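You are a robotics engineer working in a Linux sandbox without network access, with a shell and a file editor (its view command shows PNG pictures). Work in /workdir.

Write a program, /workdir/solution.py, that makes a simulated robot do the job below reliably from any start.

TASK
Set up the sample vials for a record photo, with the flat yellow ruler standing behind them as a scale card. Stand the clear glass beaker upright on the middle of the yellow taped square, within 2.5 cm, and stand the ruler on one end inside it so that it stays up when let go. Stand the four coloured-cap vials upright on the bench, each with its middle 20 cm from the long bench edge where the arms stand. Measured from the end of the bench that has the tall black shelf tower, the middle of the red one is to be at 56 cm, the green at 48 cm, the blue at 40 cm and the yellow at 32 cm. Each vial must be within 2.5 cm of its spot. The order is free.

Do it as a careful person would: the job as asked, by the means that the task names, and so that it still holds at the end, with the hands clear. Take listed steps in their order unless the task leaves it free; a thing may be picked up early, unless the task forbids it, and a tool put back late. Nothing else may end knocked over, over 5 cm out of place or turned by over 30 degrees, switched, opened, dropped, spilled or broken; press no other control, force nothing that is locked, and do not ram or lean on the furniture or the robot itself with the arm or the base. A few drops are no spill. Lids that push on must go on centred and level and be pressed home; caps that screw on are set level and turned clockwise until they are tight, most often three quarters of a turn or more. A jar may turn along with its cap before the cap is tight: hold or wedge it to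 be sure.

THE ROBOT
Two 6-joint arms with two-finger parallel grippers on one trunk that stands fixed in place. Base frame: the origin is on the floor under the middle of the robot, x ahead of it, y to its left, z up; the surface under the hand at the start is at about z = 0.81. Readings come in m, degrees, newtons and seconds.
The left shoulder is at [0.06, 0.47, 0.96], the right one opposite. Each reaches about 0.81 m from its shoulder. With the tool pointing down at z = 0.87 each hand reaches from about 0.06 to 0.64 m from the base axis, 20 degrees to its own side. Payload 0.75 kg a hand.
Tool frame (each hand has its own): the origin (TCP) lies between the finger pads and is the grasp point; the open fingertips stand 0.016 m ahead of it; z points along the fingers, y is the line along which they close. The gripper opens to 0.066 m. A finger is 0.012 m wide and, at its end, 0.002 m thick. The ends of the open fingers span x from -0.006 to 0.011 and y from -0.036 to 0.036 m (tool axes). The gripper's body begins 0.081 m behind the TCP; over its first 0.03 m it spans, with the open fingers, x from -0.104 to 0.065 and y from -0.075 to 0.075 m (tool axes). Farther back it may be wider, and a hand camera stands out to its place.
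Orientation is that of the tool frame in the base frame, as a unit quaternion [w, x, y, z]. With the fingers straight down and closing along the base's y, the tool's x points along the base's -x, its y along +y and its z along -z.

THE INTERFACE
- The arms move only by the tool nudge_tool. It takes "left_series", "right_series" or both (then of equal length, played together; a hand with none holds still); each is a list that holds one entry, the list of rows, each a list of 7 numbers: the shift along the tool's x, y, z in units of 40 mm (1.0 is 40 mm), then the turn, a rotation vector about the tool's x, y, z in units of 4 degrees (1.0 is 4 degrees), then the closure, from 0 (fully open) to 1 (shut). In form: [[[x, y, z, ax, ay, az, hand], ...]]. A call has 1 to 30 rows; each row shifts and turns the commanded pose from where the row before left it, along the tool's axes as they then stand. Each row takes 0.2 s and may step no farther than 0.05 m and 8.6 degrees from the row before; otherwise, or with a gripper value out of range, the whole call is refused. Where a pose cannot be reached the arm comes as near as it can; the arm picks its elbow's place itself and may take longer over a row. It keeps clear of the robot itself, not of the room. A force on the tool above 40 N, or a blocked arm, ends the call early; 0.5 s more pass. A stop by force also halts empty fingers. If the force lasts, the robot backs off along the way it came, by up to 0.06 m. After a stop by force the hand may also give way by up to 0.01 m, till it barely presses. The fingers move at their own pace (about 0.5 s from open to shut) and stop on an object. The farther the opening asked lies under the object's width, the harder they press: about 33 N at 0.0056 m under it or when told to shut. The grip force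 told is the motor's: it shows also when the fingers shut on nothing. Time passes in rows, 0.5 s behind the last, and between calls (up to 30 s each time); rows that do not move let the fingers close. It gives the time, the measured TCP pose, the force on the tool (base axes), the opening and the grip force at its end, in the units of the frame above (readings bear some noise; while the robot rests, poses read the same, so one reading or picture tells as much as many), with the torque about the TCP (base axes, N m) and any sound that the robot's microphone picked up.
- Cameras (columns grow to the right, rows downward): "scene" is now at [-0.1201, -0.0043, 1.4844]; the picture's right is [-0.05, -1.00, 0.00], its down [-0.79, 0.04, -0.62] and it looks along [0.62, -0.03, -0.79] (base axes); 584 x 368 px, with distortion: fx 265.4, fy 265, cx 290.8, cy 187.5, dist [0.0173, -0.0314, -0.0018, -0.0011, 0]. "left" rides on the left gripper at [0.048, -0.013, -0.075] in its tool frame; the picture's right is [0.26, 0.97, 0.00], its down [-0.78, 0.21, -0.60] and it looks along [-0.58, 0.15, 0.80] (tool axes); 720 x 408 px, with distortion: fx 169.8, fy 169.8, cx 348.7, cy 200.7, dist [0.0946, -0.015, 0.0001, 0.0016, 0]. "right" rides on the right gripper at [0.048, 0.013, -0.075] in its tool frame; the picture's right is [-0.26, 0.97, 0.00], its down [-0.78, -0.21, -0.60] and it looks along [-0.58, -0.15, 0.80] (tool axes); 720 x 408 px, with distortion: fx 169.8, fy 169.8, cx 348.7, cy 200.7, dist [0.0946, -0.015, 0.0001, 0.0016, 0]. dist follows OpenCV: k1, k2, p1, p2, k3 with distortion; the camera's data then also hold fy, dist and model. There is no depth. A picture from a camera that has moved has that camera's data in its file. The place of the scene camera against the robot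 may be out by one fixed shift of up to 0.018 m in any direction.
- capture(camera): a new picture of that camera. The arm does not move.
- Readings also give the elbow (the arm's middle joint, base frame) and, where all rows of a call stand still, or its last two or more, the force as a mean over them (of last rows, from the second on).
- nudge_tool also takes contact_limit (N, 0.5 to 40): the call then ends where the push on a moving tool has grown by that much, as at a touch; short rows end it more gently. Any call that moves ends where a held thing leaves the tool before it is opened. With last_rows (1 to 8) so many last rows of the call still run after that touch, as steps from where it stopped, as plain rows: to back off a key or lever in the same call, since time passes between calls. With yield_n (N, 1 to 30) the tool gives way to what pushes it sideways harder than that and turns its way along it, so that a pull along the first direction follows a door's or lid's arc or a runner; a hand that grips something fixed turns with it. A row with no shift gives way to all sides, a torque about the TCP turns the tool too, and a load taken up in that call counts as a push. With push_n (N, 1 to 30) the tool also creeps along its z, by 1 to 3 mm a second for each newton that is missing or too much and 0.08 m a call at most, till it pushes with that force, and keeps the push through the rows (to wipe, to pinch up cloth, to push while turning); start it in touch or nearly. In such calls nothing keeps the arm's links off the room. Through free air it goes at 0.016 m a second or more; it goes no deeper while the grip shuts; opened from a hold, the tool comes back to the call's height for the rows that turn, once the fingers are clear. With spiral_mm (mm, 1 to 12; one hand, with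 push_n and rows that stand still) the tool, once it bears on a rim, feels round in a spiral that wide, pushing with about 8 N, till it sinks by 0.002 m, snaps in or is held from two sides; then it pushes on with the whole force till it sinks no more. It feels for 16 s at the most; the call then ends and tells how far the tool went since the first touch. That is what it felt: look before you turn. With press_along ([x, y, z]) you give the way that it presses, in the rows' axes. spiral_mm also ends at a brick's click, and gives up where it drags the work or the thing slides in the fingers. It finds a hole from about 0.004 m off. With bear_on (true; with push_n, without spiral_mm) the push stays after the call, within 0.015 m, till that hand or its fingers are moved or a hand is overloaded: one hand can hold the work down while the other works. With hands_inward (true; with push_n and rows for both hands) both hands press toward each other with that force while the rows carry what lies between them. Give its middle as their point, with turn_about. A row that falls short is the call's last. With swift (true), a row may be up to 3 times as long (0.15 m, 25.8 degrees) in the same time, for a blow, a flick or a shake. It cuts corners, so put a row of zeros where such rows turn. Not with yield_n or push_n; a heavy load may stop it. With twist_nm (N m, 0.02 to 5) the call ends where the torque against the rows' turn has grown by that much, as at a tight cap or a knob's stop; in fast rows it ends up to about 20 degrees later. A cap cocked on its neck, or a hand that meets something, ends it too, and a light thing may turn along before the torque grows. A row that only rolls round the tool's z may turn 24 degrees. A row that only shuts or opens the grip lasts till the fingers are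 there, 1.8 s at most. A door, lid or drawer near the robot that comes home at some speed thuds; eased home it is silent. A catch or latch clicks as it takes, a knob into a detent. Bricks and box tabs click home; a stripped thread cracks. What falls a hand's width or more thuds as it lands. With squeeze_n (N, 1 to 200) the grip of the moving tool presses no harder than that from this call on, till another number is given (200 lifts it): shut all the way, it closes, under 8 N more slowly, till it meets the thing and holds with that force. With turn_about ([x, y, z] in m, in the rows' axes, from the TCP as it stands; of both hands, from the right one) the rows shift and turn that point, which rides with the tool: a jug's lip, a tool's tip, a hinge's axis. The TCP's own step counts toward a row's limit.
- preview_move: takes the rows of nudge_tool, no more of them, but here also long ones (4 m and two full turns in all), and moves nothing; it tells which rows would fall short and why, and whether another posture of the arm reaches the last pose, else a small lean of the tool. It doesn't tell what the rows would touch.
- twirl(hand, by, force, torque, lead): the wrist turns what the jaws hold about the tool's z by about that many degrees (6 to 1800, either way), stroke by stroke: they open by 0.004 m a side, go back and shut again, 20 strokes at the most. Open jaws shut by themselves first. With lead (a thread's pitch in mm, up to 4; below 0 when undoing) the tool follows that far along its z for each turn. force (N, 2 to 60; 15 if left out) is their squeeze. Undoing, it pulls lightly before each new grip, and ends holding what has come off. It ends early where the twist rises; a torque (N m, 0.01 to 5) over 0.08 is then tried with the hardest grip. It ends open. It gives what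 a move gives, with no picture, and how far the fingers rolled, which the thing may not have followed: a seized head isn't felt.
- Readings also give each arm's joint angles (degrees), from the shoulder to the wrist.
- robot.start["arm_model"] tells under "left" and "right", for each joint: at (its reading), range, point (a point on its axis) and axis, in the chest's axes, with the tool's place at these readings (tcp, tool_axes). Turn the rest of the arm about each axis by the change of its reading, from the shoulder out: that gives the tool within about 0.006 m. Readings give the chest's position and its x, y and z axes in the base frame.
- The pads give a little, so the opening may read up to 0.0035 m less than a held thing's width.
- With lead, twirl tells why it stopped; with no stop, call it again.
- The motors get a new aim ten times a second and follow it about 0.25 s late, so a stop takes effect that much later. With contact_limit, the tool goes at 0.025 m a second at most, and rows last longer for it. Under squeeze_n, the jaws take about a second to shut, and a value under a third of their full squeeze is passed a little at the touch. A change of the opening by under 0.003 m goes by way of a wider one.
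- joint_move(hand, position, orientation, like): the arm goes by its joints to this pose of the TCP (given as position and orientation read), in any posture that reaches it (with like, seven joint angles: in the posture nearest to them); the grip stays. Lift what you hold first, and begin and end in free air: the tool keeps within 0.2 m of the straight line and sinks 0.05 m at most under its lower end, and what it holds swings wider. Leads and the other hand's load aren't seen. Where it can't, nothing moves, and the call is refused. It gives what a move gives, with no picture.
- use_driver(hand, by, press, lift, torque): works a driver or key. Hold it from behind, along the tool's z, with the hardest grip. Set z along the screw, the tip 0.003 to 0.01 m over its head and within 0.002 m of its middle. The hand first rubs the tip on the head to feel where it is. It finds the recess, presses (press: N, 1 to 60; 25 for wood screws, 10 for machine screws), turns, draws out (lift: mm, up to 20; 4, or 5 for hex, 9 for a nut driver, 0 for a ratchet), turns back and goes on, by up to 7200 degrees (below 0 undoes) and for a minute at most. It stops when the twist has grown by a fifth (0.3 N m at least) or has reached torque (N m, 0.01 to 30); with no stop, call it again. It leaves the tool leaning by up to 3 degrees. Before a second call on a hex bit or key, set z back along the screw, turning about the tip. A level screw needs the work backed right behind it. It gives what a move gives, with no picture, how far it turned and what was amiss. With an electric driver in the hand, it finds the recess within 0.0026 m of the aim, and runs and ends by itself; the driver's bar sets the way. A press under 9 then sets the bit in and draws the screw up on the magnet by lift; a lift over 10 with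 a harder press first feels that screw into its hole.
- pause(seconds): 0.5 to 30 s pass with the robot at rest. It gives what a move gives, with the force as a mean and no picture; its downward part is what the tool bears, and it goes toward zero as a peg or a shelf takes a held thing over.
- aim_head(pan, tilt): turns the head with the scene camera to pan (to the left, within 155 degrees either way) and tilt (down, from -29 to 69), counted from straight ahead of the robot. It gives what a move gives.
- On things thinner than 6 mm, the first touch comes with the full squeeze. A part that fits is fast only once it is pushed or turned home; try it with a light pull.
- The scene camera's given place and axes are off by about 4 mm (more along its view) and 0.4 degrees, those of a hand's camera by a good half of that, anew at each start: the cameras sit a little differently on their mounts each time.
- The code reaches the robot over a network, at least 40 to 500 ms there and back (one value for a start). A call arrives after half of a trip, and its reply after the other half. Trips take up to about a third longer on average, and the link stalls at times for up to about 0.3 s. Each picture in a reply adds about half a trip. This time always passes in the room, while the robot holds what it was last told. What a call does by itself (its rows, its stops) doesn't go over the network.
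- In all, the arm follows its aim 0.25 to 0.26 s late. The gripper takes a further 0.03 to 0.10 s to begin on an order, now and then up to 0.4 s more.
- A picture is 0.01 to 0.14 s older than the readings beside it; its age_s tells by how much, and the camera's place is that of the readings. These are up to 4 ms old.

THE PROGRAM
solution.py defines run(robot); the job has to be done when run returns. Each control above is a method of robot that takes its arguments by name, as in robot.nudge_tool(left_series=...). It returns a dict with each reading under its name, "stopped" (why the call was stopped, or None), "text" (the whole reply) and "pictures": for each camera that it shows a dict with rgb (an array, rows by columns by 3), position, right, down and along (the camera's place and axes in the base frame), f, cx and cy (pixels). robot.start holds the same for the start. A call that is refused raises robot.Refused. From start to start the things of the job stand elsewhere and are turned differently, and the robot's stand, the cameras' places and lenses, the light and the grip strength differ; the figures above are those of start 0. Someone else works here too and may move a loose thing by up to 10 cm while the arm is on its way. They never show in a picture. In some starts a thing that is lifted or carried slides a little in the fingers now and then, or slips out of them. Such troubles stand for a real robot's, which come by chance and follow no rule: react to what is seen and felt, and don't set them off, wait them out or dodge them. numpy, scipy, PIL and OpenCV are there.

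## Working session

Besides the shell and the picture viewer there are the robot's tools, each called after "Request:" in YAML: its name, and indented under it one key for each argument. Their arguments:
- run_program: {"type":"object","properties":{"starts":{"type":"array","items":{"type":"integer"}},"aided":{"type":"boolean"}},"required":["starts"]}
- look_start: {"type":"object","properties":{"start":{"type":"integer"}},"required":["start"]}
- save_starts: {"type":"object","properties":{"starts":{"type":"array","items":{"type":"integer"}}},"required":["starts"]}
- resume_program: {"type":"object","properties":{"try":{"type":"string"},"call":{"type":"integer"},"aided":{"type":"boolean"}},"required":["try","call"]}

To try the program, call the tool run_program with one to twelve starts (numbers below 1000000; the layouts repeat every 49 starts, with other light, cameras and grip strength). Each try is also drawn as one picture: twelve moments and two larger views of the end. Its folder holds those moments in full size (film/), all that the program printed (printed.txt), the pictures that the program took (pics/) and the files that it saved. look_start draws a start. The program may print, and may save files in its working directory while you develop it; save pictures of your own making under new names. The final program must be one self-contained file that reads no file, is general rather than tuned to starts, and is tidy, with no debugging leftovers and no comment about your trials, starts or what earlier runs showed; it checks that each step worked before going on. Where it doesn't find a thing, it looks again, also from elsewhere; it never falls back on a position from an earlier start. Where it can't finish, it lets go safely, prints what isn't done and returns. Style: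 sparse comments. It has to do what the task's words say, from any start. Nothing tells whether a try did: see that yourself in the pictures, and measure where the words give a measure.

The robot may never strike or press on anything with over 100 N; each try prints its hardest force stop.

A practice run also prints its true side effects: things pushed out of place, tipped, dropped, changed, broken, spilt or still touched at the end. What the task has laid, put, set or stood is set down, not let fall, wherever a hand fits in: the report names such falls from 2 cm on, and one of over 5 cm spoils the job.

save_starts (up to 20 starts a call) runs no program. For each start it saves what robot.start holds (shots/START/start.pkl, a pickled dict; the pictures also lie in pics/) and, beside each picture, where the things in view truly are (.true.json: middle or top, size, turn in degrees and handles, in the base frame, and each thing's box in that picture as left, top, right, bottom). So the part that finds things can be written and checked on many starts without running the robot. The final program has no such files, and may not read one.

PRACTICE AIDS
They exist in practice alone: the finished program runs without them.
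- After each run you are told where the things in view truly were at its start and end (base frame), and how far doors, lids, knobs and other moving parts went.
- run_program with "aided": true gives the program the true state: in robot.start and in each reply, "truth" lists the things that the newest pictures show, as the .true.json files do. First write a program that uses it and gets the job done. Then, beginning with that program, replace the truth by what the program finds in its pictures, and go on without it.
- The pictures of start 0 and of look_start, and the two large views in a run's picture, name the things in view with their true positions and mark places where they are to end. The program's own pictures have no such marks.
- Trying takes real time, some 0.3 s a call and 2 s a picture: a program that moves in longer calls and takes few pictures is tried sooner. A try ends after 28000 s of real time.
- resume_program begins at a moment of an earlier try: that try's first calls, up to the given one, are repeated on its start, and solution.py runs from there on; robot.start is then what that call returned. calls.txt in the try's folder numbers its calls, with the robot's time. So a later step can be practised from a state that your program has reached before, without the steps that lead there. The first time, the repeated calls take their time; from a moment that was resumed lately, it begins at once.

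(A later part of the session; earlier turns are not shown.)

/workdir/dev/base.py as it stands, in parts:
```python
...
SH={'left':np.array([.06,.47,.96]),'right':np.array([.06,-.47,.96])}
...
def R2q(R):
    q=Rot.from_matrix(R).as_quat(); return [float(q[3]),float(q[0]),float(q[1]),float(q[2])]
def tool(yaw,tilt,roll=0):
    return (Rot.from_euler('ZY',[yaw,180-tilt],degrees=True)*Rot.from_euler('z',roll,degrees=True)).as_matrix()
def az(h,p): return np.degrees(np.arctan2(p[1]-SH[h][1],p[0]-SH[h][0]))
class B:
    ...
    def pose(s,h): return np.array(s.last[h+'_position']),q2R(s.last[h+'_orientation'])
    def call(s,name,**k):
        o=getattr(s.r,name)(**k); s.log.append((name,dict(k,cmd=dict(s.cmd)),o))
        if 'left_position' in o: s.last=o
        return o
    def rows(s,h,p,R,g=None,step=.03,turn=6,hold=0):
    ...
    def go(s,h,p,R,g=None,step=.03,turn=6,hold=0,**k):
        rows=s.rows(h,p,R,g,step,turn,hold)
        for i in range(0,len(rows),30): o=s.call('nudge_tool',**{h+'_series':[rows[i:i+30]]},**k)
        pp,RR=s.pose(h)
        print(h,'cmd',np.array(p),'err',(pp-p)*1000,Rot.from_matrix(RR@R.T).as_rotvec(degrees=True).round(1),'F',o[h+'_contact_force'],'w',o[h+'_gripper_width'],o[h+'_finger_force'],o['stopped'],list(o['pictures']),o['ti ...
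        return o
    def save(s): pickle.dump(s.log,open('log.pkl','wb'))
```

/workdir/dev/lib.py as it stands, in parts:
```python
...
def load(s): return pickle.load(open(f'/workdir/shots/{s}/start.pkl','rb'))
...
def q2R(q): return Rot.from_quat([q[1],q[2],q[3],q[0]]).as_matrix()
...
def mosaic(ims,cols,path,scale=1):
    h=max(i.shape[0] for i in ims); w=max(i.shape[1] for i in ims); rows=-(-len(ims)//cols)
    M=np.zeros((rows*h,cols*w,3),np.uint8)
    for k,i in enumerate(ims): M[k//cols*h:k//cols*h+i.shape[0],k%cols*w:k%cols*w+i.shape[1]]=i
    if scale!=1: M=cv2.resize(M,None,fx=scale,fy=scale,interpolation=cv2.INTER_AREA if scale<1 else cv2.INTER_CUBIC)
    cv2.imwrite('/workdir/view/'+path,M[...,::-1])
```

```bash
cd /workdir/dev; cat > kin.py <<'E'
from lib import *
np.set_printoptions(precision=1,suppress=True,linewidth=200)
J=[0,1,3,4,5,6]
def fk(m,q):
    R=np.eye(3); t=np.zeros(3)
    for j,a in zip(J,q):
        Rj=Rot.from_rotvec(np.array(m['axis'][j])*np.radians(a-m['at'][j])).as_matrix(); p=np.array(m['point'][j])
        t=t+R@(p-Rj@p); R=R@Rj
    return R@m['tcp']+t+[0,0,.96],R@np.array(m['tool_axes']).T
def ik(m,p,R,q0):
    def f(q):
        pp,RR=fk(m,q); return np.r_[(pp-p)*5,Rot.from_matrix(RR@R.T).as_rotvec()]
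    return least_squares(f,q0).x
if __name__=='__main__':
    import sys
    L=pickle.load(open(sys.argv[1]+'/log.pkl','rb')); M=L[0][2]['arm_model']; prev={}
    for h in M: print(h,fk(M[h],[0,0,90,0,0,0]))
    for n,k,o in L:
        if n=='nudge_tool':
            h='left' if 'left_series' in k else 'right'; q=np.array(o[h+'_joint angles'])[J]
            qc=ik(M[h],*k['cmd'][h],q); qm=ik(M[h],o[h+'_position'],q2R(o[h+'_orientation']),q)
            print(h[0],q,'dq',(q-prev.get(h,q)).round(),'lag',(qm-qc).round(2)*10,'model',(qm-q)*10); prev[h]=q
E
python3 kin.py ../runs/003_start4 | cut -c1-190 | head -28
python3 - <<'E'
from lib import *
L=pickle.load(open('../runs/003_start4/log.pkl','rb'))
ims=[o['pictures'][k['camera']]['rgb'] for n,k,o in L if n=='capture']
g=lambda i:(255*(i/255.)**.6).astype(np.uint8)
mosaic([g(ims[2][110:230,70:230]),g(ims[12][70:190,0:160]),g(ims[9][170:290,260:420]),g(ims[17][180:300,240:400]),g(ims[4][30:150,210:370]),g(ims[2][0:120,60:220])],3,'m.png',3)
E
```

```text
left (array([0.6, 0.5, 1.3]), array([[ 0., -0.,  1.],
       [-0.,  1.,  0.],
       [-1., -0.,  0.]]))
right (array([ 0.6, -0.5,  1.3]), array([[ 0., -0.,  1.],
       [ 0.,  1.,  0.],
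       [-1.,  0.,  0.]]))
r [-10.1 -29.5 107.    1.2 102.9  -9.8] dq [0. 0. 0. 0. 0. 0.] lag [-11.6   6.9   4.3  12.5  -7.9  -8.9] model [-0.3  0.5  0.   0.4 -0.7 -1. ]
l [ -9.9 -29.5 107.1   0.7 103.1  -9.8] dq [0. 0. 0. 0. 0. 0.] lag [-9.5  6.7  6.   7.1 -5.7 -8. ] model [-0.2  0.3  0.6  0.  -0.4 -0.2]
l [-10.3 -29.5 107.1   0.7 103.1  -9.9] dq [-0.  0.  0.  0.  0. -0.] lag [-13.8   6.3   6.1   8.2  -5.1  -9.7] model [-0.5 -0.1  0.7  1.1  0.1 -1. ]
l [-10.3 -29.5 107.1   0.7 103.1  -9.9] dq [0. 0. 0. 0. 0. 0.] lag [-13.8   6.1   6.2   8.2  -5.1  -9.7] model [-0.6 -0.3  0.9  1.1  0.2 -1. ]
l [-10.3 -29.5 107.2   0.8 103.2  -9.9] dq [0. 0. 0. 0. 0. 0.] lag [-13.9   5.9   6.3   8.2  -5.   -9.8] model [-0.6 -0.5 -0.   0.1 -0.8 -1.1]
r [47.5 -1.2 87.4  0.2 93.7  0. ] dq [ 58.  28. -20.  -1.  -9.  10.] lag [-3.8 -9.5  8.6  1.6 -1.1  0.8] model [-0.4  0.1 -0.2 -0.4 -0.3  0.3]
r [51.3 20.8 72.1  0.2 87.2 -0.1] dq [  4.  22. -15.   0.  -6.  -0.] lag [-2.2 -9.4  6.1  2.   4.8 -0.3] model [ 0.2  0.7 -1.2 -0.   1.5  0.3]
r [50.7 26.  69.4  0.2 70.3 -0.2] dq [ -1.   5.  -3.   0. -17.  -0.] lag [-0.2 -3.3  1.2  2.2  8.9 -1. ] model [-0.4 -0.2  0.6  0.2 -0.1  0.6]
r [50.9 24.2 70.1  0.1 86.6 -0.3] dq [ 0. -2.  1. -0. 16. -0.] lag [ -6.5  23.4 -12.5   1.4  -2.7  -2. ] model [-0.1 -0.5  0.2  0.3  0.   0.5]
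r [ 42.   -6.9 119.5   0.9  38.5  -1.1] dq [ -9. -31.  49.   1. -48.  -1.] lag [ -4.1  14.7  -9.1   9.    5.  -11.8] model [ 0.1 -0.7  0.4 -0.1  0.4 -1.3]
r [42.2  7.2 96.   0.4 76.1 39.2] dq [  0.  14. -24.  -0.  38.  40.] lag [-2.4 -8.3  7.2  3.9 -6.8 -7.7] model [-0.3  0.1 -0.3  0.2 -0.3 -0.4]
r [42.2  7.5 95.5  0.2 76.8  0. ] dq [  0.   0.  -0.  -0.   1. -39.] lag [-1.6 -5.   2.4  1.8  0.7  1.3] model [ 0.6  0.5 -0.3 -0.3  0.3  0.8]
r [ 42.2   7.6  95.4   0.2  76.9 -40. ] dq [  0.   0.  -0.   0.   0. -40.] lag [-1.9 -4.7  1.4  2.3  0.9  0.4] model [ 0.4 -0.3 -0.1 -0.1 -0.6  0.1]
r [42.1  7.6 95.3  0.3 76.9 -0.4] dq [-0.  0. -0.  0.  0. 40.] lag [-2.9 -4.1  0.1  2.9  1.8 -3.9] model [ 0.3  0.3 -0.5 -0.2  0.4 -0.4]
r [30.7  7.9 99.5  0.7 62.5 -0.7] dq [-11.   0.   4.   0. -14.  -0.] lag [-2.   2.1 -7.6  8.2  4.9 -7.5] model [-0.5  0.4 -0.2  1.1  0.7 -1. ]
r [ 35.9  -1.4 112.4   0.6  59.6  -0.6] dq [ 5. -9. 13. -0. -3.  0.] lag [-7.  13.2 -8.9  7.2  2.2 -7.1] model [-0.4  0.7 -0.1  1.1  0.4 -1.6]
r [46.8  8.7 98.6  0.3 62.3 -0.3] dq [ 11.  10. -14.  -0.   3.   0.] lag [-5.5 -6.5  5.2  3.7 -3.9 -2.2] model [ 0.2 -0.5  0.   0.6 -0.3  0.4]
r [57.8 24.9 71.9  0.  63.2  0.1] dq [ 11.  16. -27.  -0.   1.   0.] lag [-2.8 -4.1 -0.3 -0.1  4.5  1.1] model [-0.3  0.2 -0.1 -0.1  0.4 -0.3]
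r [47.4 10.7 97.6  0.2 62.4 -0.3] dq [-10. -14.  26.   0.  -1.  -0.] lag [ 0.4 13.2 -4.6  1.4 -3.1 -2.3] model [ 0.  -0.7  0.3 -0.6 -0.5  0.3]
r [47.1  7.6 85.7  0.2 78.3 -0.5] dq [ -0.  -3. -12.   0.  16.  -0.] lag [-2.6  9.5 14.   1.8 -9.2 -4.4] model [ 0.1 -0.6 -0.5 -0.3 -0.2  0.1]
r [-10.6 -29.6 107.6   1.2 102.8 -10.8] dq [-58. -37.  22.   1.  24. -10.] lag [-15.5   5.5  10.7  11.6  -8.3 -16.5] model [ 0.8  0.1  0.5 -0.5 -0.1  1.4]
l [48.6 -0.3 86.3  0.3 93.7  0.1] dq [ 59.  29. -21.  -0. -10.  10.] lag [ -2.8 -14.8  14.8   3.2  -4.    2.2] model [ 0.1  0.2 -0.4  0.2 -0.3  0.6]
```

View /workdir/view/m.png

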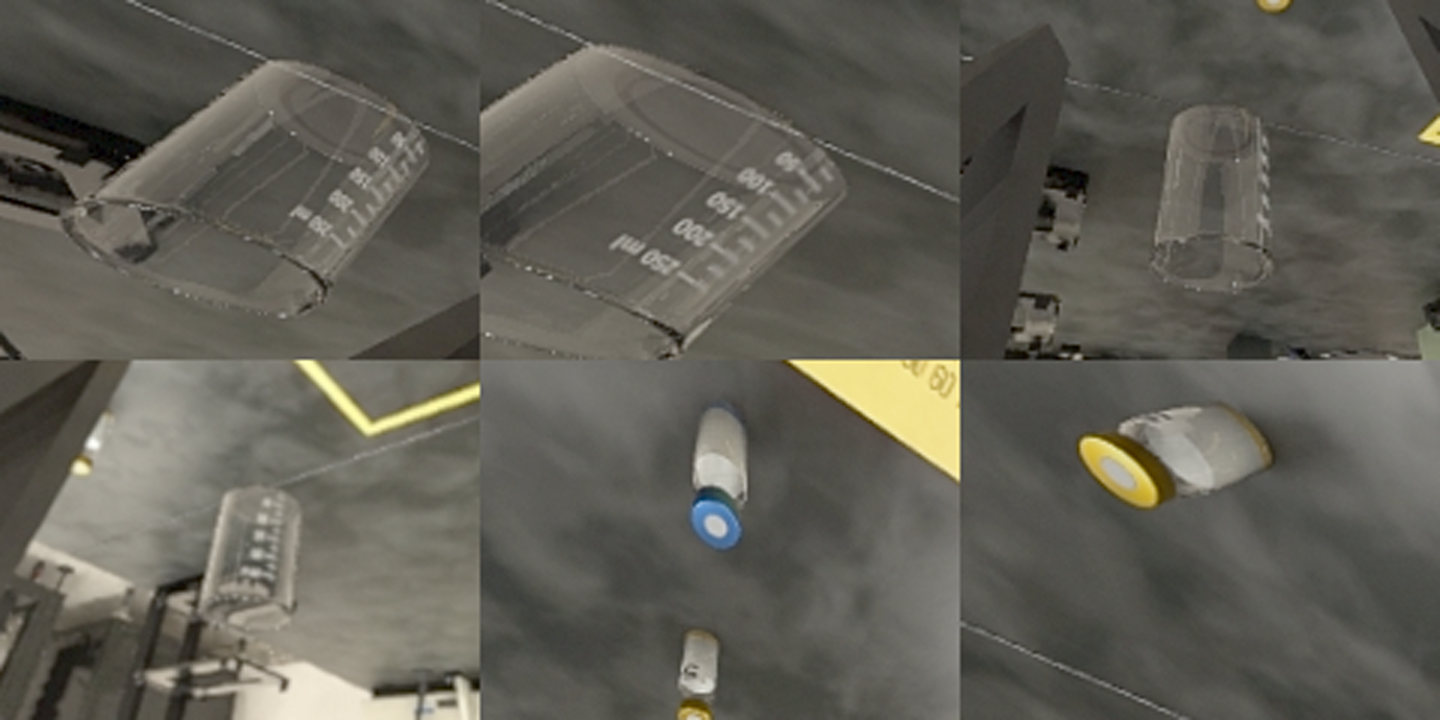

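```bash
cd /workdir; cat >> dev/base.py <<'E'
def settle(b,h,p,R,tol=.0015,n=5,**k):
    p=np.array(p,float)
    for i in range(n):
        pp,RR=b.pose(h); e=p-pp; r=Rot.from_matrix(R@RR.T)
        if np.linalg.norm(e)<tol and r.magnitude()<.012: break
        b.go(h,b.cmd[h][0]+e,r.as_matrix()@b.cmd[h][1],**k)
    print('  settled',(b.pose(h)[0]-p)*1000)
def line(b,h,p,R,**k):
    pp,RR=b.pose(h); return b.go(h,np.array(p),R,**k)
def find(T,name): return [t for t in T if name in t['name']]
def shot(b,*cams):
    for c in cams: o=b.call('capture',camera=c)
    return o
def tr(b,name):
    for t in find(b.call('capture',camera='scene')['truth'],name): print('   TRUTH',t)
E
cat > dev/e2.py <<'E'
def run(robot):
    b=B(robot); T=robot.start['truth']
    try:
        b.call('aim_head',pan=0,tilt=50)
        b.go('left',[.36,.2,1.1],tool(-90,50))
        b.go('right',[.36,-.04,1.05],tool(0,0)); shot(b,'left')
        b.go('right',[.36,-.04,1.05],tool(0,0),g=1,hold=4); shot(b,'left','right')
        b.go('right',[.36,-.04,1.05],tool(90,0),g=.5); shot(b,'left','right')
        b.go('left',[.3,.35,1.0],tool(-50,20))
        h='right'; c=np.array(find(T,'beaker')[0]['centre']); sq=np.array(find(T,'square')[0]['top']); th=45
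        def pinch(c,z):
            R=tool(az(h,c),th); return np.r_[c[:2],z]-.0335*R[:,1],R
        p,R=pinch(c,.95); b.go(h,p,R,g=.6); shot(b,h)
        p,R=pinch(c,.925); b.go(h,p,R); settle(b,h,p,R); shot(b,h)
        off=b.cmd[h][0]-p
        p,R=pinch(c,.897); b.go(h,p+off,b.cmd[h][1],step=.01); settle(b,h,p,R); shot(b,h,'left'); tr(b,'beaker')
        b.go(h,*b.cmd[h],g=1,hold=6,squeeze_n=20); shot(b,h,'left'); tr(b,'beaker')
        p,R=pinch(c,.935); b.go(h,p,R,step=.01); shot(b,h,'left'); tr(b,'beaker')
        p,R=pinch(sq,.935); b.go(h,p,R,step=.015); shot(b,h,'left'); tr(b,'beaker')
        for z in (.915,.905,.9,.895,.89,.885,.88):
            p,R=pinch(sq,z); b.go(h,p,R,step=.005)
        shot(b,h,'left'); tr(b,'beaker')
        b.go(h,*b.cmd[h],g=.7,hold=4); tr(b,'beaker')
        p,R=pinch(sq,.96); b.go(h,p,R,step=.015); tr(b,'beaker')
        b.go(h,[.3,-.3,1.0],tool(40,20),g=0)
        h='left'; r=find(T,'ruler')[0]; c=np.array(r['centre']); R=tool(-90,0)
        b.go(h,np.r_[c[:2],.92],R,g=.2); shot(b,h)
        p=np.r_[c[:2],.85]; b.go(h,p,R); settle(b,h,p,R); shot(b,h)
        for i in range(9): b.go(h,b.cmd[h][0]-[0,0,.005],b.cmd[h][1])
        shot(b,h); b.go(h,*b.cmd[h],g=1,hold=6); shot(b,h); tr(b,'ruler')
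        b.go(h,np.r_[c[:2],.88],R,step=.01); shot(b,h,'right'); tr(b,'ruler')
        b.go(h,np.r_[c[:2],1.05],R); 
        b.go(h,[.45,.12,1.1],tool(-30,75)); shot(b,h,'right'); tr(b,'ruler')
    finally: b.save()
E
cat dev/base.py dev/e2.py > solution.py
```

```text
(no output)
```

Request:
run_program:
  starts: [2]
  aided: true

```text
start 2: the program ran to its end; ended at 86 s after 87 calls; force stops 1, the hardest at 41 N; side effects: ruler is still touched; ruler does not stay where it was left; picture: runs/004_start2/film.png
truly, at the start (base frame, m): sample vial middle [0.354, 0.255, 0.833], turned 163.0 degrees; black bench top [0.588, 0.215, 0.81], turned -90.0 degrees; sample vial middle [0.446, 0.254, 0.833], turned -156.0 degrees; lab beaker middle [0.506, -0.064, 0.857], turned 179.0 degrees; yellow taped square top [0.542, 0.04, 0.81], turned -90.0 degrees; ruler middle [0.301, 0.104, 0.811], turned -90.0 degrees; sample vial middle [0.335, -0.216, 0.833], turned 83.0 degrees; sample vial middle [0.424, -0.209, 0.833], turned -143.0 degrees; microplate lid middle [0.542, 0.153, 0.823], turned -90.0 degrees; microplate middle [0.542, 0.153, 0.817], turned -90.0 degrees; vial rack middle [0.555, 0.323, 0.824], turned -90.0 degrees
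truly, at the end (base frame, m): sample vial middle [0.354, 0.255, 0.833], turned 163.0 degrees; black bench top [0.588, 0.215, 0.81], turned -90.0 degrees; sample vial middle [0.446, 0.254, 0.833], turned -156.0 degrees; lab beaker middle [0.437, -0.111, 0.857], turned 178.0 degrees; yellow taped square top [0.542, 0.04, 0.81], turned -90.0 degrees; ruler middle [0.467, 0.126, 1.132], turned -25.0 degrees; sample vial middle [0.335, -0.216, 0.833], turned 83.0 degrees; sample vial middle [0.424, -0.209, 0.833], turned -143.0 degrees; microplate lid middle [0.542, 0.153, 0.823], turned -90.0 degrees; microplate middle [0.542, 0.153, 0.817], turned -90.0 degrees; vial rack middle [0.555, 0.323, 0.824], turned -90.0 degrees
truly, parts that move: front clamp jaw slides from -1 (shut) to 3 (open) mm: -1.1 at the start, -1.1 to -1.1 on the way, -1.1 at the end; rear clamp jaw slides from -1 (shut) to 3 (open) mm: -1.1 at the start, -1.1 to -1.1 on the way, -1.1 at the end
] F [-2.7, 3.9, 2.8] w 0.0529 0.1 None [] 64.0
left cmd [0.3004 0.1066 0.8442] err [-1.  -1.5  3.9] [-0.2 -0.6 -0.3] F [-6.3, 8.9, 0.8] w 0.0529 0.0 None [] 64.9
left cmd [0.302  0.1055 0.8461] err [-1.5  0.3  2.4] [ 0.2 -0.4 -0.3] F [-9.3, 12.8, -0.1] w 0.0529 0.0 None [] 65.8
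left cmd [0.3025 0.1037 0.8476] err [-0.9  0.9  1.9] [ 0.2 -0.1  0. ] F [-9.4, 11.1, 1.6] w 0.0529 0.1 None [] 66.6
  settled [ 0.6  0.6 -0.5]
left cmd [0.3025 0.1037 0.8426] err [ 0.8 -0.8  5.3] [-0.2 -0.3  0.2] F [-3.6, 4.6, 4.6] w 0.0529 0.1 None [] 67.8
left cmd [0.3025 0.1037 0.8376] err [ 2.  -1.7  6.6] [-0.3 -0.5  0.2] F [-0.9, -0.6, 5.4] w 0.0529 0.1 None [] 68.7
left cmd [0.3025 0.1037 0.8326] err [ 2.7 -2.2  6.9] [-0.5 -0.5  0.2] F [1.7, -1.7, 5.7] w 0.0529 0.1 None [] 69.5
left cmd [0.3025 0.1037 0.8276] err [ 2.7 -2.4  7.6] [-0.6 -0.6  0.2] F [1.8, -2.9, 6.2] w 0.0529 0.2 None [] 70.4
left cmd [0.3025 0.1037 0.8226] err [ 2.7 -2.5  8.2] [-0.6 -0.6  0.2] F [1.9, -2.4, 6.7] w 0.0529 0.1 None [] 71.3
left cmd [0.3025 0.1037 0.8176] err [ 3.3 -2.8  9.1] [-0.6 -0.6  0.2] F [1.2, -2.8, 13.0] w 0.0527 0.1 None [] 72.2
left cmd [0.3025 0.1037 0.8126] err [ 3.7 -3.  14. ] [-0.8 -0.8  0.5] F [2.3, -3.1, 20.4] w 0.052 0.0 None [] 73.1
left cmd [0.3025 0.1037 0.8076] err [ 3.9 -3.  18.7] [-0.9 -0.9  0.7] F [-1.5, 0.5, 27.9] w 0.0519 0.1 None [] 74.0
left cmd [0.3025 0.1037 0.8026] err [ 4.2 -3.2 23.6] [-1.  -1.   1.1] F [-4.4, 5.6, 35.2] w 0.0514 0.1 None [] 74.8
left cmd [0.3025 0.1037 0.8026] err [ 5.9 -3.7 23.9] [-1.3 -1.3  0.7] F [-2.9, 3.0, 0.7] w 0.0365 0.0 stopped in row 1 (left hand): the force on the tool passed its limit at 41 N (the readings are from after the stop); the commanded pose is now the measured one [] 76.1
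   TRUTH {'name': 'ruler', 'centre': [0.31, 0.104, 0.811], 'size': [0.312, 0.034, 0.003], 'yaw': -89.0, 'tilt': 0, 'foot_top_z': [0.81, 0.813]}
left cmd [0.301 0.104 0.88 ] err [4.  2.  9.6] [-0.1 -0.2  1. ] F [-0.1, 1.8, -10.7] w 0.033 33.4 None [] 79.0
   TRUTH {'name': 'ruler', 'centre': [0.307, 0.11, 0.876], 'size': [0.312, 0.034, 0.003], 'yaw': -89.0, 'tilt': 1, 'foot_top_z': [0.872, 0.879]}
left cmd [0.301 0.104 1.05 ] err [ 1.2  0.4 11.4] [ 0.1 -0.7  0.3] F [-0.6, 2.4, -10.7] w 0.033 33.3 None [] 81.7
left cmd [0.45 0.12 1.1 ] err [-3.2  7.7 34.8] [-2.6 -1.4  0.7] F [2.1, 0.0, 4.7] w 0.033 32.6 None [] 85.6
   TRUTH {'name': 'ruler', 'centre': [0.467, 0.126, 1.132], 'size': [0.312, 0.034, 0.003], 'yaw': -25.0, 'tilt': 78, 'foot_top_z': [0.979, 1.285]}
```

```bash
cd /workdir/dev; head -48 ../runs/004_start2/printed.txt | cut -c1-175 | sed 's/None \[\]//; s/.size.: \[[^]]*\],//'; python3 - <<'E'
from lib import *
L=pickle.load(open('../runs/004_start2/log.pkl','rb'))
C=[(k['camera'],o['pictures'][k['camera']]['rgb']) for n,k,o in L if n=='capture']
print([(i,c[0]) for i,c in enumerate(C)])
g=lambda i:(255*(i/255.)**.6).astype(np.uint8)
mosaic([g(C[i][1]) for i in (0,2,3,4,5,7)],2,'m.png')
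E
```

```text
left cmd [0.36 0.2  1.1 ] err [-2.   1.9  3.6] [-0.3 -0.4  0. ] F [-7.2, 1.2, -2.2] w 0.0661 0.0  5.3
right cmd [ 0.36 -0.04  1.05] err [-1.   0.2  3.3] [0.1 0.  0.2] F [-3.4, -3.3, 0.6] w 0.0657 0.0  7.1
right cmd [ 0.36 -0.04  1.05] err [ 0.3  0.5 -4.1] [-0.3  0.2  0.1] F [3.2, 6.0, 2.5] w 0.0002 25.5  9.4
right cmd [ 0.36 -0.04  1.05] err [ 1.2  1.6 -9.5] [-0.8  0.6 -0.3] F [15.4, 21.7, 9.2] w 0.0329 0.0  13.6
left cmd [0.3  0.35 1.  ] err [ 2.  -2.8 -0.6] [-0.5  0.6 -0.3] F [13.4, -3.6, 4.8] w 0.0661 0.0  16.6
right cmd [ 0.5286 -0.0888  0.95  ] err [-1.1511  1.1729  1.5   ] [-0.2  0.2  0.7] F [6.3, 4.3, 4.0] w 0.0263 0.1  19.6
right cmd [ 0.5286 -0.0888  0.925 ] err [0.1489 1.8729 8.5   ] [ 0.7 -0.   0.2] F [2.5, 2.0, 5.7] w 0.0263 0.0  20.7
right cmd [ 0.5284 -0.0906  0.9165] err [1.0978 1.4458 7.4   ] [ 0.6 -0.1  0.1] F [2.7, 2.0, 5.3] w 0.0263 0.1  21.7
right cmd [ 0.5275 -0.0902  0.9176] err [1.7466 1.0187 5.7   ] [ 0.5 -0.   0. ] F [-0.3, -1.5, 3.7] w 0.0263 0.0  22.6
right cmd [ 0.5268 -0.0898  0.9193] err [2.1955 0.5916 3.7   ] [ 0.4 -0.  -0.2] F [-0.2, -1.6, 2.2] w 0.0263 0.0  23.5
right cmd [ 0.5264 -0.0894  0.9213] err [1.1444 0.9645 0.7   ] [0.4 0.  0.2] F [5.2, 4.8, 4.5] w 0.0263 0.0  24.4
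right cmd [ 0.5274 -0.0897  0.9243] err [ 0.0933 -1.0626 -4.4   ] [-0.1  0.6 -0.2] F [-3.8, -4.8, -1.6] w 0.0263 0.1  25.2
  settled [-1.0511 -2.0271 -5.1   ]
right cmd [ 0.5274 -0.0897  0.8963] err [1.4933 1.3374 9.5   ] [ 0.4 -0.3  0. ] F [2.4, 2.2, 5.7] w 0.0263 0.0  26.8
right cmd [ 0.5271 -0.0901  0.8875] err [0.3421 2.2103 8.7   ] [ 0.6 -0.1  0.1] F [1.3, 1.7, 6.3] w 0.0263 0.1  27.6
right cmd [ 0.5282 -0.091   0.8883] err [-0.809   2.7833  6.9   ] [0.8 0.1 0.2] F [-2.0, 0.0, 4.8] w 0.0263 0.1  28.5
right cmd [ 0.5294 -0.0916  0.8901] err [-0.5601  0.8562  4.4   ] [ 0.5  0.  -0.1] F [-3.9, -3.6, 2.8] w 0.0263 0.0  29.4
right cmd [ 0.5291 -0.0896  0.8926] err [-1.9112  0.8291  1.8   ] [0.4 0.3 0.2] F [-9.9, -5.6, 0.6] w 0.0263 0.1  30.3
right cmd [ 0.5305 -0.0896  0.8952] err [-2.2623 -0.898  -1.4   ] [ 0.   0.6 -0.1] F [-5.5, -5.2, 2.2] w 0.0261 0.1  31.2
  settled [-0.3511 -1.7271 -3.2   ]
   TRUTH {'name': 'lab beaker', 'centre': [0.437, -0.111, 0.857],  'yaw': 178.0, 'tilt': 0, 'foot_top_z': [0.81, 0.905]}
right cmd [ 0.5305 -0.0896  0.8952] err [-1.3623  0.502   0.6   ] [ 0.3  0.6 -0.2] F [-6.3, -4.5, 1.4] w 0.0003 0.1  34.6
   TRUTH {'name': 'lab beaker', 'centre': [0.437, -0.111, 0.857],  'yaw': 178.0, 'tilt': 0, 'foot_top_z': [0.81, 0.905]}
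right cmd [ 0.5286 -0.0888  0.935 ] err [ -4.1511  -1.4271 -21.9   ] [-1.1  2.   0.4] F [-0.4, 0.9, -9.3] w 0.0003 0.1  36.9
   TRUTH {'name': 'lab beaker', 'centre': [0.437, -0.111, 0.857],  'yaw': 178.0, 'tilt': 0, 'foot_top_z': [0.81, 0.905]}
right cmd [0.5663 0.017  0.935 ] err [-0.047  -2.2897  2.5   ] [ 0.2  0.2 -0.1] F [-21.0, -18.2, -1.4] w 0.0003 0.1  40.0
   TRUTH {'name': 'lab beaker', 'centre': [0.437, -0.111, 0.857],  'yaw': 178.0, 'tilt': 0, 'foot_top_z': [0.81, 0.905]}
right cmd [0.5663 0.017  0.915 ] err [ 1.053  -0.6897  7.7   ] [ 0.3 -0.2  0. ] F [-0.5, -0.6, 5.5] w 0.0003 0.0  42.6
right cmd [0.5663 0.017  0.905 ] err [1.553  0.8103 8.    ] [ 0.4 -0.2  0.2] F [1.6, 3.4, 5.5] w 0.0003 0.1  43.9
right cmd [0.5663 0.017  0.9   ] err [1.453  0.3103 8.    ] [ 0.4 -0.2  0.2] F [3.7, 3.1, 5.3] w 0.0003 0.1  45.0
right cmd [0.5663 0.017  0.895 ] err [1.453  0.5103 7.5   ] [ 0.4 -0.2  0.2] F [2.7, 3.1, 5.7] w 0.0003 0.0  46.1
right cmd [0.5663 0.017  0.89  ] err [0.853  0.3103 8.1   ] [ 0.4 -0.2  0.1] F [3.6, 2.5, 7.1] w 0.0003 0.1  47.1
right cmd [0.5663 0.017  0.885 ] err [0.953  0.4103 6.2   ] [ 0.2 -0.   0.1] F [-4.1, -3.6, 4.1] w 0.0003 0.1  48.2
right cmd [0.5663 0.017  0.88  ] err [0.953  0.6103 5.9   ] [ 0.3 -0.1  0. ] F [4.4, 4.5, 5.3] w 0.0003 0.1  49.3
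   TRUTH {'name': 'lab beaker', 'centre': [0.437, -0.111, 0.857],  'yaw': 178.0, 'tilt': 0, 'foot_top_z': [0.81, 0.905]}
right cmd [0.5663 0.017  0.88  ] err [1.253  0.3103 5.4   ] [ 0.2 -0.3  0.1] F [6.6, 5.2, 1.4] w 0.02 0.0  52.4
   TRUTH {'name': 'lab beaker', 'centre': [0.437, -0.111, 0.857],  'yaw': 178.0, 'tilt': 0, 'foot_top_z': [0.81, 0.905]}
right cmd [0.5663 0.017  0.96  ] err [ -1.547   -1.7897 -31.5   ] [-1.5  2.   0.1] F [0.8, 0.0, -8.7] w 0.02 0.0  54.5
   TRUTH {'name': 'lab beaker', 'centre': [0.437, -0.111, 0.857],  'yaw': 178.0, 'tilt': 0, 'foot_top_z': [0.81, 0.905]}
right cmd [ 0.3 -0.3  1. ] err [ 1.5  4.1 -1.8] [ 0.4 -0.1  0.3] F [9.9, 7.5, 0.6] w 0.0662 0.1  58.2
left cmd [0.301 0.104 0.92 ] err [-0.6  2.8  5.3] [-0.2 -0.4  0.3] F [-8.7, 13.7, -3.2] w 0.0529 0.1  60.7
left cmd [0.301 0.104 0.85 ] err [ 2.1 -2.5  8.9] [-0.6 -0.7  0.2] F [3.0, -2.9, 6.2] w 0.0529 0.0  62.2
left cmd [0.2989 0.1065 0.8411] err [ 1.6 -2.9  7.5] [-0.6 -0.8  0. ] F [2.7, -2.9, 5.7] w 0.0529 0.1  63.1
left cmd [0.2994 0.1069 0.8425] err [ 0.6 -2.6  5.8] [-0.5 -0.8 -0.2] F [-2.7, 3.9, 2.8] w 0.0529 0.1  64.0
left cmd [0.3004 0.1066 0.8442] err [-1.  -1.5  3.9] [-0.2 -0.6 -0.3] F [-6.3, 8.9, 0.8] w 0.0529 0.0  64.9
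left cmd [0.302  0.1055 0.8461] err [-1.5  0.3  2.4] [ 0.2 -0.4 -0.3] F [-9.3, 12.8, -0.1] w 0.0529 0.0  65.8
left cmd [0.3025 0.1037 0.8476] err [-0.9  0.9  1.9] [ 0.2 -0.1  0. ] F [-9.4, 11.1, 1.6] w 0.0529 0.1  66.6
  settled [ 0.6  0.6 -0.5]
[(0, 'left'), (1, 'left'), (2, 'right'), (3, 'left'), (4, 'right'), (5, 'right'), (6, 'right'), (7, 'right'), (8, 'left'), (9, 'scene'), (10, 'right'), (11, 'left'), (12, 'scene'), (13, 'right'), (14, 'left'), (15, 'scene'), (16, 'right'), (17, 'left'), (18, 'scene'), (19, 'right'), (20, 'left'), (21, 'scene'), (22, 'scene'), (23, 'scene'), (24, 'left'), (25, 'left'), (26, 'left'), (27, 'left'), (28, 'scene'), (29, 'left'), (30, 'right'), (31, 'scene'), (32, 'left'), (33, 'right'), (34, 'scene')]
```

View /workdir/view/m.png

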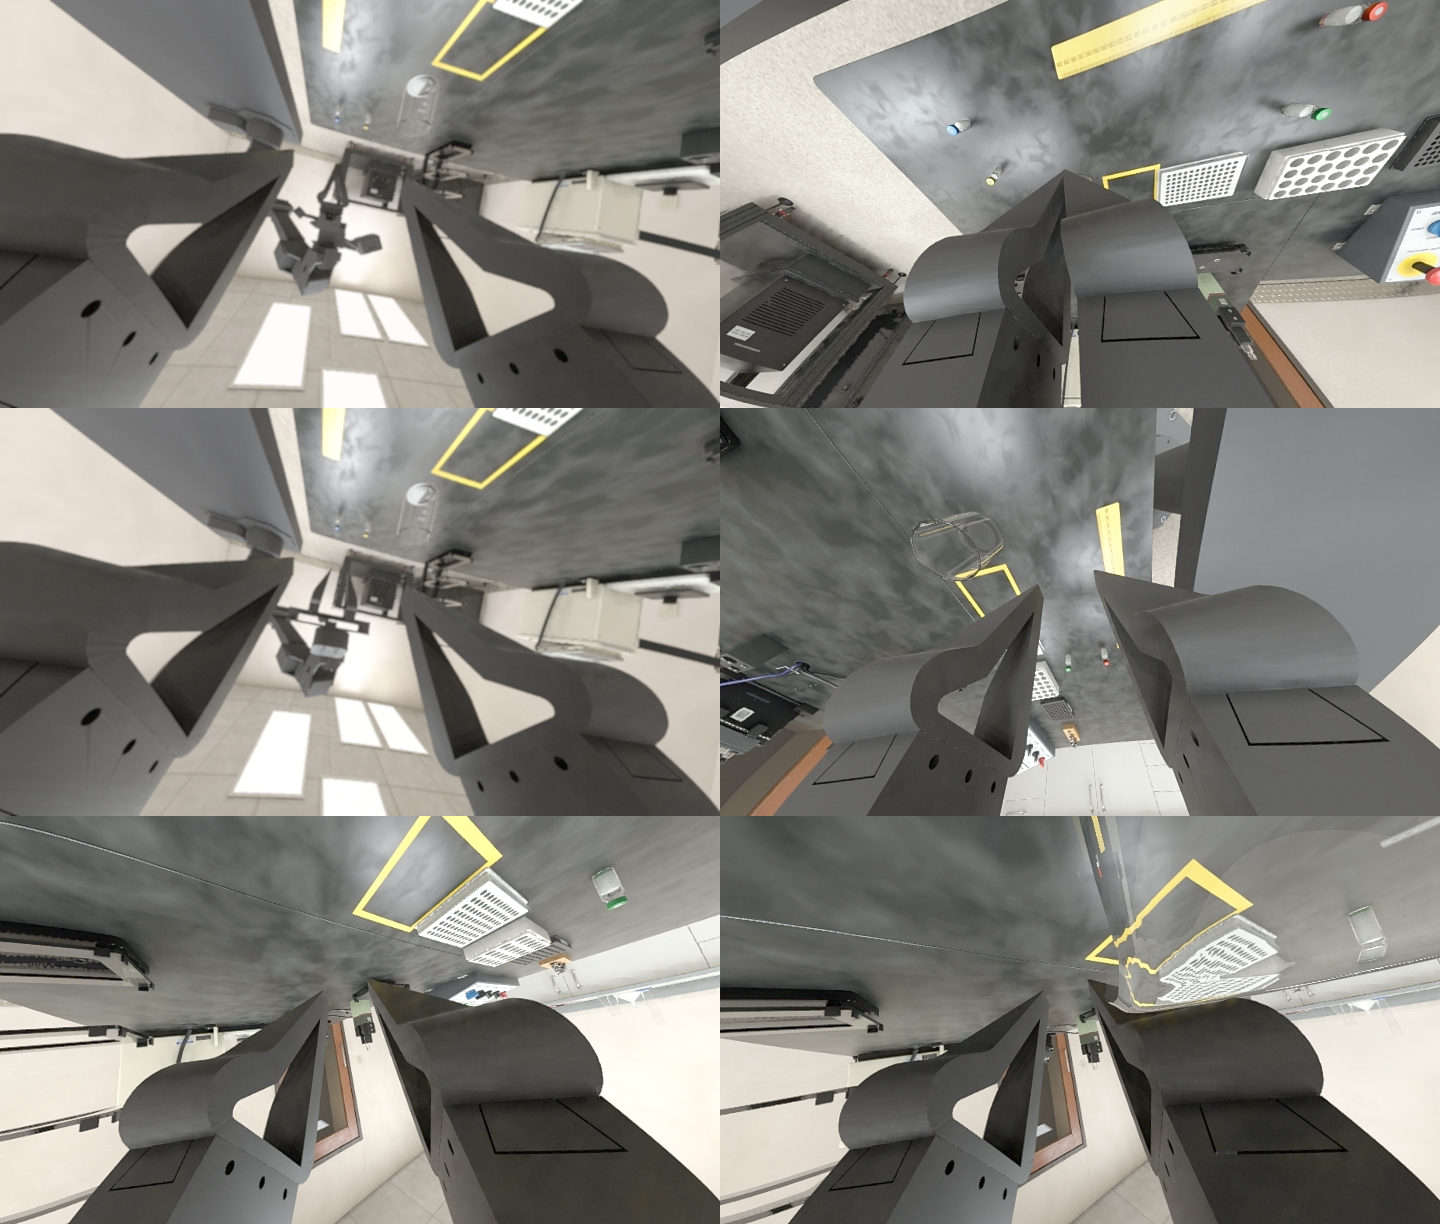

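```bash
cd /workdir; cat >> dev/base.py <<'E'
from scipy.optimize import least_squares
JJ=[0,1,3,4,5,6]
def fk(m,q):
    R=np.eye(3); t=np.zeros(3)
    for j,a in zip(JJ,q):
        Rj=Rot.from_rotvec(np.array(m['axis'][j])*np.radians(a-m['at'][j])).as_matrix(); p=np.array(m['point'][j])
        t=t+R@(p-Rj@p); R=R@Rj
    u,_,v=np.linalg.svd(R@np.array(m['tool_axes']).T)
    return R@m['tcp']+t+[0,0,.96],u@v
def ik(m,p,R,q0):
    def f(q):
        pp,RR=fk(m,q); return np.r_[(pp-p)*5,Rot.from_matrix(RR@R.T).as_rotvec()]
    return least_squares(f,q0).x
E
cat > dev/e3.py <<'E'
def run(robot):
    b=B(robot); h='right'; M=robot.start['arm_model'][h]
    np.set_printoptions(precision=2)
    def jq(): return np.array(b.last[h+'_joint angles'])[JJ]
    def rep(tag):
        qm=ik(M,*b.pose(h),jq()); qc=ik(M,*b.cmd[h],qm)
        print(tag,'q',qm,'lag',qm-qc,'e',((b.pose(h)[0]-b.cmd[h][0])*1000).round(1),b.last[h+'_contact_force'],b.last['time_s'],b.last['stopped'] or '')
    def go(p,R,tag,**k):
        kk={a:k.pop(a) for a in list(k) if a in('squeeze_n',)}
        b.call('nudge_tool',right_series=[b.rows(h,p,R,**k)],**kk); rep(tag)
    try:
        b.go('left',[.25,.5,1.12],tool(0,0))
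        p=np.array([.48,-.08,1.05]); R=tool(az(h,p),30)
        o=b.call('joint_move',hand=h,position=list(p),orientation=R2q(R)); b.cmd[h]=(p,R); print(o['text'][:200]); rep('jm')
        go(p,R,'hold')
        go(p-[0,0,.04],R,'down')
        for i in range(4): b.call('pause',seconds=2); rep('pause')
        for i in range(3): go(p-[0,0,.04],R,'hold')
        go(p,R,'up')
        for i in range(3): b.call('pause',seconds=2); rep('pause')
        go(p-[0,0,.04],R,'down'); go(*b.cmd[h],'close',g=.7,hold=2); go(*b.cmd[h],'shut',g=1,hold=2); go(*b.cmd[h],'open',g=0,hold=2)
        q0=ik(M,*b.cmd[h],jq())
        for j in (0,1,2,4):
            for d in [1,2,2.5,3,2,1,.5,0,-.5,-1,-1.5,0]:
                q=q0.copy(); q[j]+=d; go(*fk(M,q),f'j{j} {d}')
        for r,t,z in [(.62,45,1.0),(.66,45,1.),(.68,45,1.),(.70,45,1.),(.72,45,1.),(.70,45,1.),(.66,45,1.),(.6,45,1.)]:
            go(SH[h]+[r*.707,r*.707,z-.96],tool(45,t),f'r{r}',step=.015)
    finally: b.save()
E
cat dev/base.py dev/e3.py > solution.py
```

```text
(no output)
```

Request:
run_program:
  starts: [2]
  aided: true

```text
start 2: the program ran to its end; ended at 88 s after 75 calls; force stops 0; side effects: none; picture: runs/005_start2/film.png
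truly, at the start (base frame, m): sample vial middle [0.354, 0.255, 0.833], turned 163.0 degrees; black bench top [0.588, 0.215, 0.81], turned -90.0 degrees; sample vial middle [0.446, 0.254, 0.833], turned -156.0 degrees; lab beaker middle [0.506, -0.064, 0.857], turned 179.0 degrees; yellow taped square top [0.542, 0.04, 0.81], turned -90.0 degrees; ruler middle [0.301, 0.104, 0.811], turned -90.0 degrees; sample vial middle [0.335, -0.216, 0.833], turned 83.0 degrees; sample vial middle [0.424, -0.209, 0.833], turned -143.0 degrees; microplate lid middle [0.542, 0.153, 0.823], turned -90.0 degrees; microplate middle [0.542, 0.153, 0.817], turned -90.0 degrees; vial rack middle [0.555, 0.323, 0.824], turned -90.0 degrees
truly, at the end (base frame, m): sample vial middle [0.354, 0.255, 0.833], turned 163.0 degrees; black bench top [0.588, 0.215, 0.81], turned -90.0 degrees; sample vial middle [0.446, 0.254, 0.833], turned -156.0 degrees; lab beaker middle [0.506, -0.064, 0.857], turned 179.0 degrees; yellow taped square top [0.542, 0.04, 0.81], turned -90.0 degrees; ruler middle [0.301, 0.104, 0.811], turned -90.0 degrees; sample vial middle [0.335, -0.216, 0.833], turned 83.0 degrees; sample vial middle [0.424, -0.209, 0.833], turned -143.0 degrees; microplate lid middle [0.542, 0.153, 0.823], turned -90.0 degrees; microplate middle [0.542, 0.153, 0.817], turned -90.0 degrees; vial rack middle [0.555, 0.323, 0.824], turned -90.0 degrees; microplate middle [0.55, 0.498, 0.817], turned -88.0 degrees; twenty gram test weight middle [0.55, 0.639, 0.827], turned -90.0 degrees
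truly, parts that move: front clamp jaw slides from -1 (shut) to 3 (open) mm: -1.1 at the start, -1.1 to -1.1 on the way, -1.1 at the end; rear clamp jaw slides from -1 (shut) to 3 (open) mm: -1.1 at the start, -1.1 to -1.1 on the way, -1.1 at the end
] lag [ 0.07  1.15  0.63 -0.32 -0.54  0.38] e [  0.3  -0.1 -14.8] [2.1, 1.8, 0.0] 69.5 
j4 2.5 q [42.87 24.77 72.38 -0.12 57.1   0.16] lag [-0.01  1.17  0.62 -0.12 -0.08  0.2 ] e [ -0.6  -1.2 -15.6] [-6.3, -6.4, -4.7] 70.4 
j4 3 q [42.89 24.67 72.56 -0.02 57.35  0.29] lag [ 0.    1.07  0.8  -0.02 -0.34  0.33] e [ -0.9  -0.8 -15.4] [-5.6, -5.2, -3.2] 71.3 
j4 2 q [42.92 24.68 72.53 -0.1  56.89  0.3 ] lag [ 0.03  1.08  0.77 -0.1   0.2   0.35] e [ -2.   -1.9 -16.2] [-3.3, -2.6, -0.5] 72.2 
j4 1 q [42.92 24.71 72.46 -0.09 55.64  0.29] lag [ 0.04  1.11  0.7  -0.09 -0.04  0.33] e [ -1.3  -1.  -15.8] [-0.9, 0.0, 1.0] 73.1 
j4 0.5 q [42.87 24.78 71.91 -0.05 55.76  0.07] lag [-0.01  1.17  0.16 -0.05  0.57  0.11] e [ -0.9  -1.2 -13.7] [-7.8, -7.7, -3.1] 74.0 
j4 0 q [42.88 24.68 72.06 -0.21 54.73  0.17] lag [ 0.    1.08  0.3  -0.21  0.05  0.21] e [  0.1  -0.7 -13. ] [4.9, 3.8, 4.1] 74.9 
j4 -0.5 q [42.92 24.72 72.07 -0.23 54.43  0.32] lag [ 0.03  1.12  0.31 -0.23  0.25  0.36] e [ -0.5  -0.9 -13.8] [0.8, 0.6, 2.1] 75.8 
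j4 -1 q [42.92 24.76 72.01 -0.27 53.72  0.3 ] lag [ 0.04  1.16  0.25 -0.27  0.04  0.34] e [  0.2  -0.3 -13.5] [5.9, 6.3, 4.8] 76.7 
j4 -1.5 q [42.93 24.73 72.12 -0.31 53.51  0.27] lag [ 0.04  1.13  0.36 -0.31  0.33  0.32] e [ -0.7  -1.3 -14.5] [-7.7, -7.9, -4.2] 77.6 
j4 0 q [42.9  24.76 72.07  0.03 54.31  0.2 ] lag [ 0.02  1.16  0.31  0.03 -0.38  0.25] e [  0.5   0.8 -13.1] [1.6, 1.7, 0.2] 78.5 
r0.62 q [44.72 26.46 75.82  0.19 33.62 -0.1 ] lag [-0.28  0.41 -0.07  0.19  0.51 -0.06] e [ 1.4 -2.4 -5.2] [2.9, 2.2, 5.7] 79.9 
r0.66 q [44.78 35.   62.41  0.18 38.88 -0.09] lag [-0.23  0.15  1.37  0.18 -0.27 -0.05] e [ -0.9  -4.  -11.5] [-15.4, -15.1, -3.6] 81.2 
r0.68 q [44.79 40.28 53.1   0.15 42.91 -0.06] lag [-0.22  0.15  1.39  0.16 -0.29 -0.01] e [ -0.6  -3.7 -11.7] [-17.9, -18.2, -4.3] 82.3 
r0.7 q [44.8  47.13 40.71  0.18 48.46 -0.15] lag [-0.2   0.37  1.15  0.18 -0.26 -0.11] e [  0.2  -2.6 -12.7] [-21.6, -22.1, -5.7] 83.4 
r0.72 q [44.78 60.33 15.82  0.11 60.59 -0.19] lag [-0.22 -1.06  4.6   0.11 -1.76 -0.15] e [  0.7  -2.8 -16.9] [-8.2, -9.6, -0.1] 84.5 
r0.7 q [44.87 50.12 38.62  0.07 49.04 -0.08] lag [-0.13  3.36 -0.94  0.07  0.32 -0.04] e [  2.9   0.9 -34.7] [24.9, 24.5, 2.6] 85.6 
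r0.66 q [44.92 37.9  60.81 -0.05 39.5  -0.05] lag [-0.08  3.04 -0.22 -0.05  0.35 -0.  ] e [  1.5  -0.  -34.2] [19.7, 19.0, 1.2] 86.9 
r0.6 q [44.97 24.64 82.39 -0.17 30.93  0.2 ] lag [-0.03  2.53  0.17 -0.17  0.21  0.24] e [  0.4  -0.5 -28.3] [15.3, 15.6, -1.0] 88.4
```

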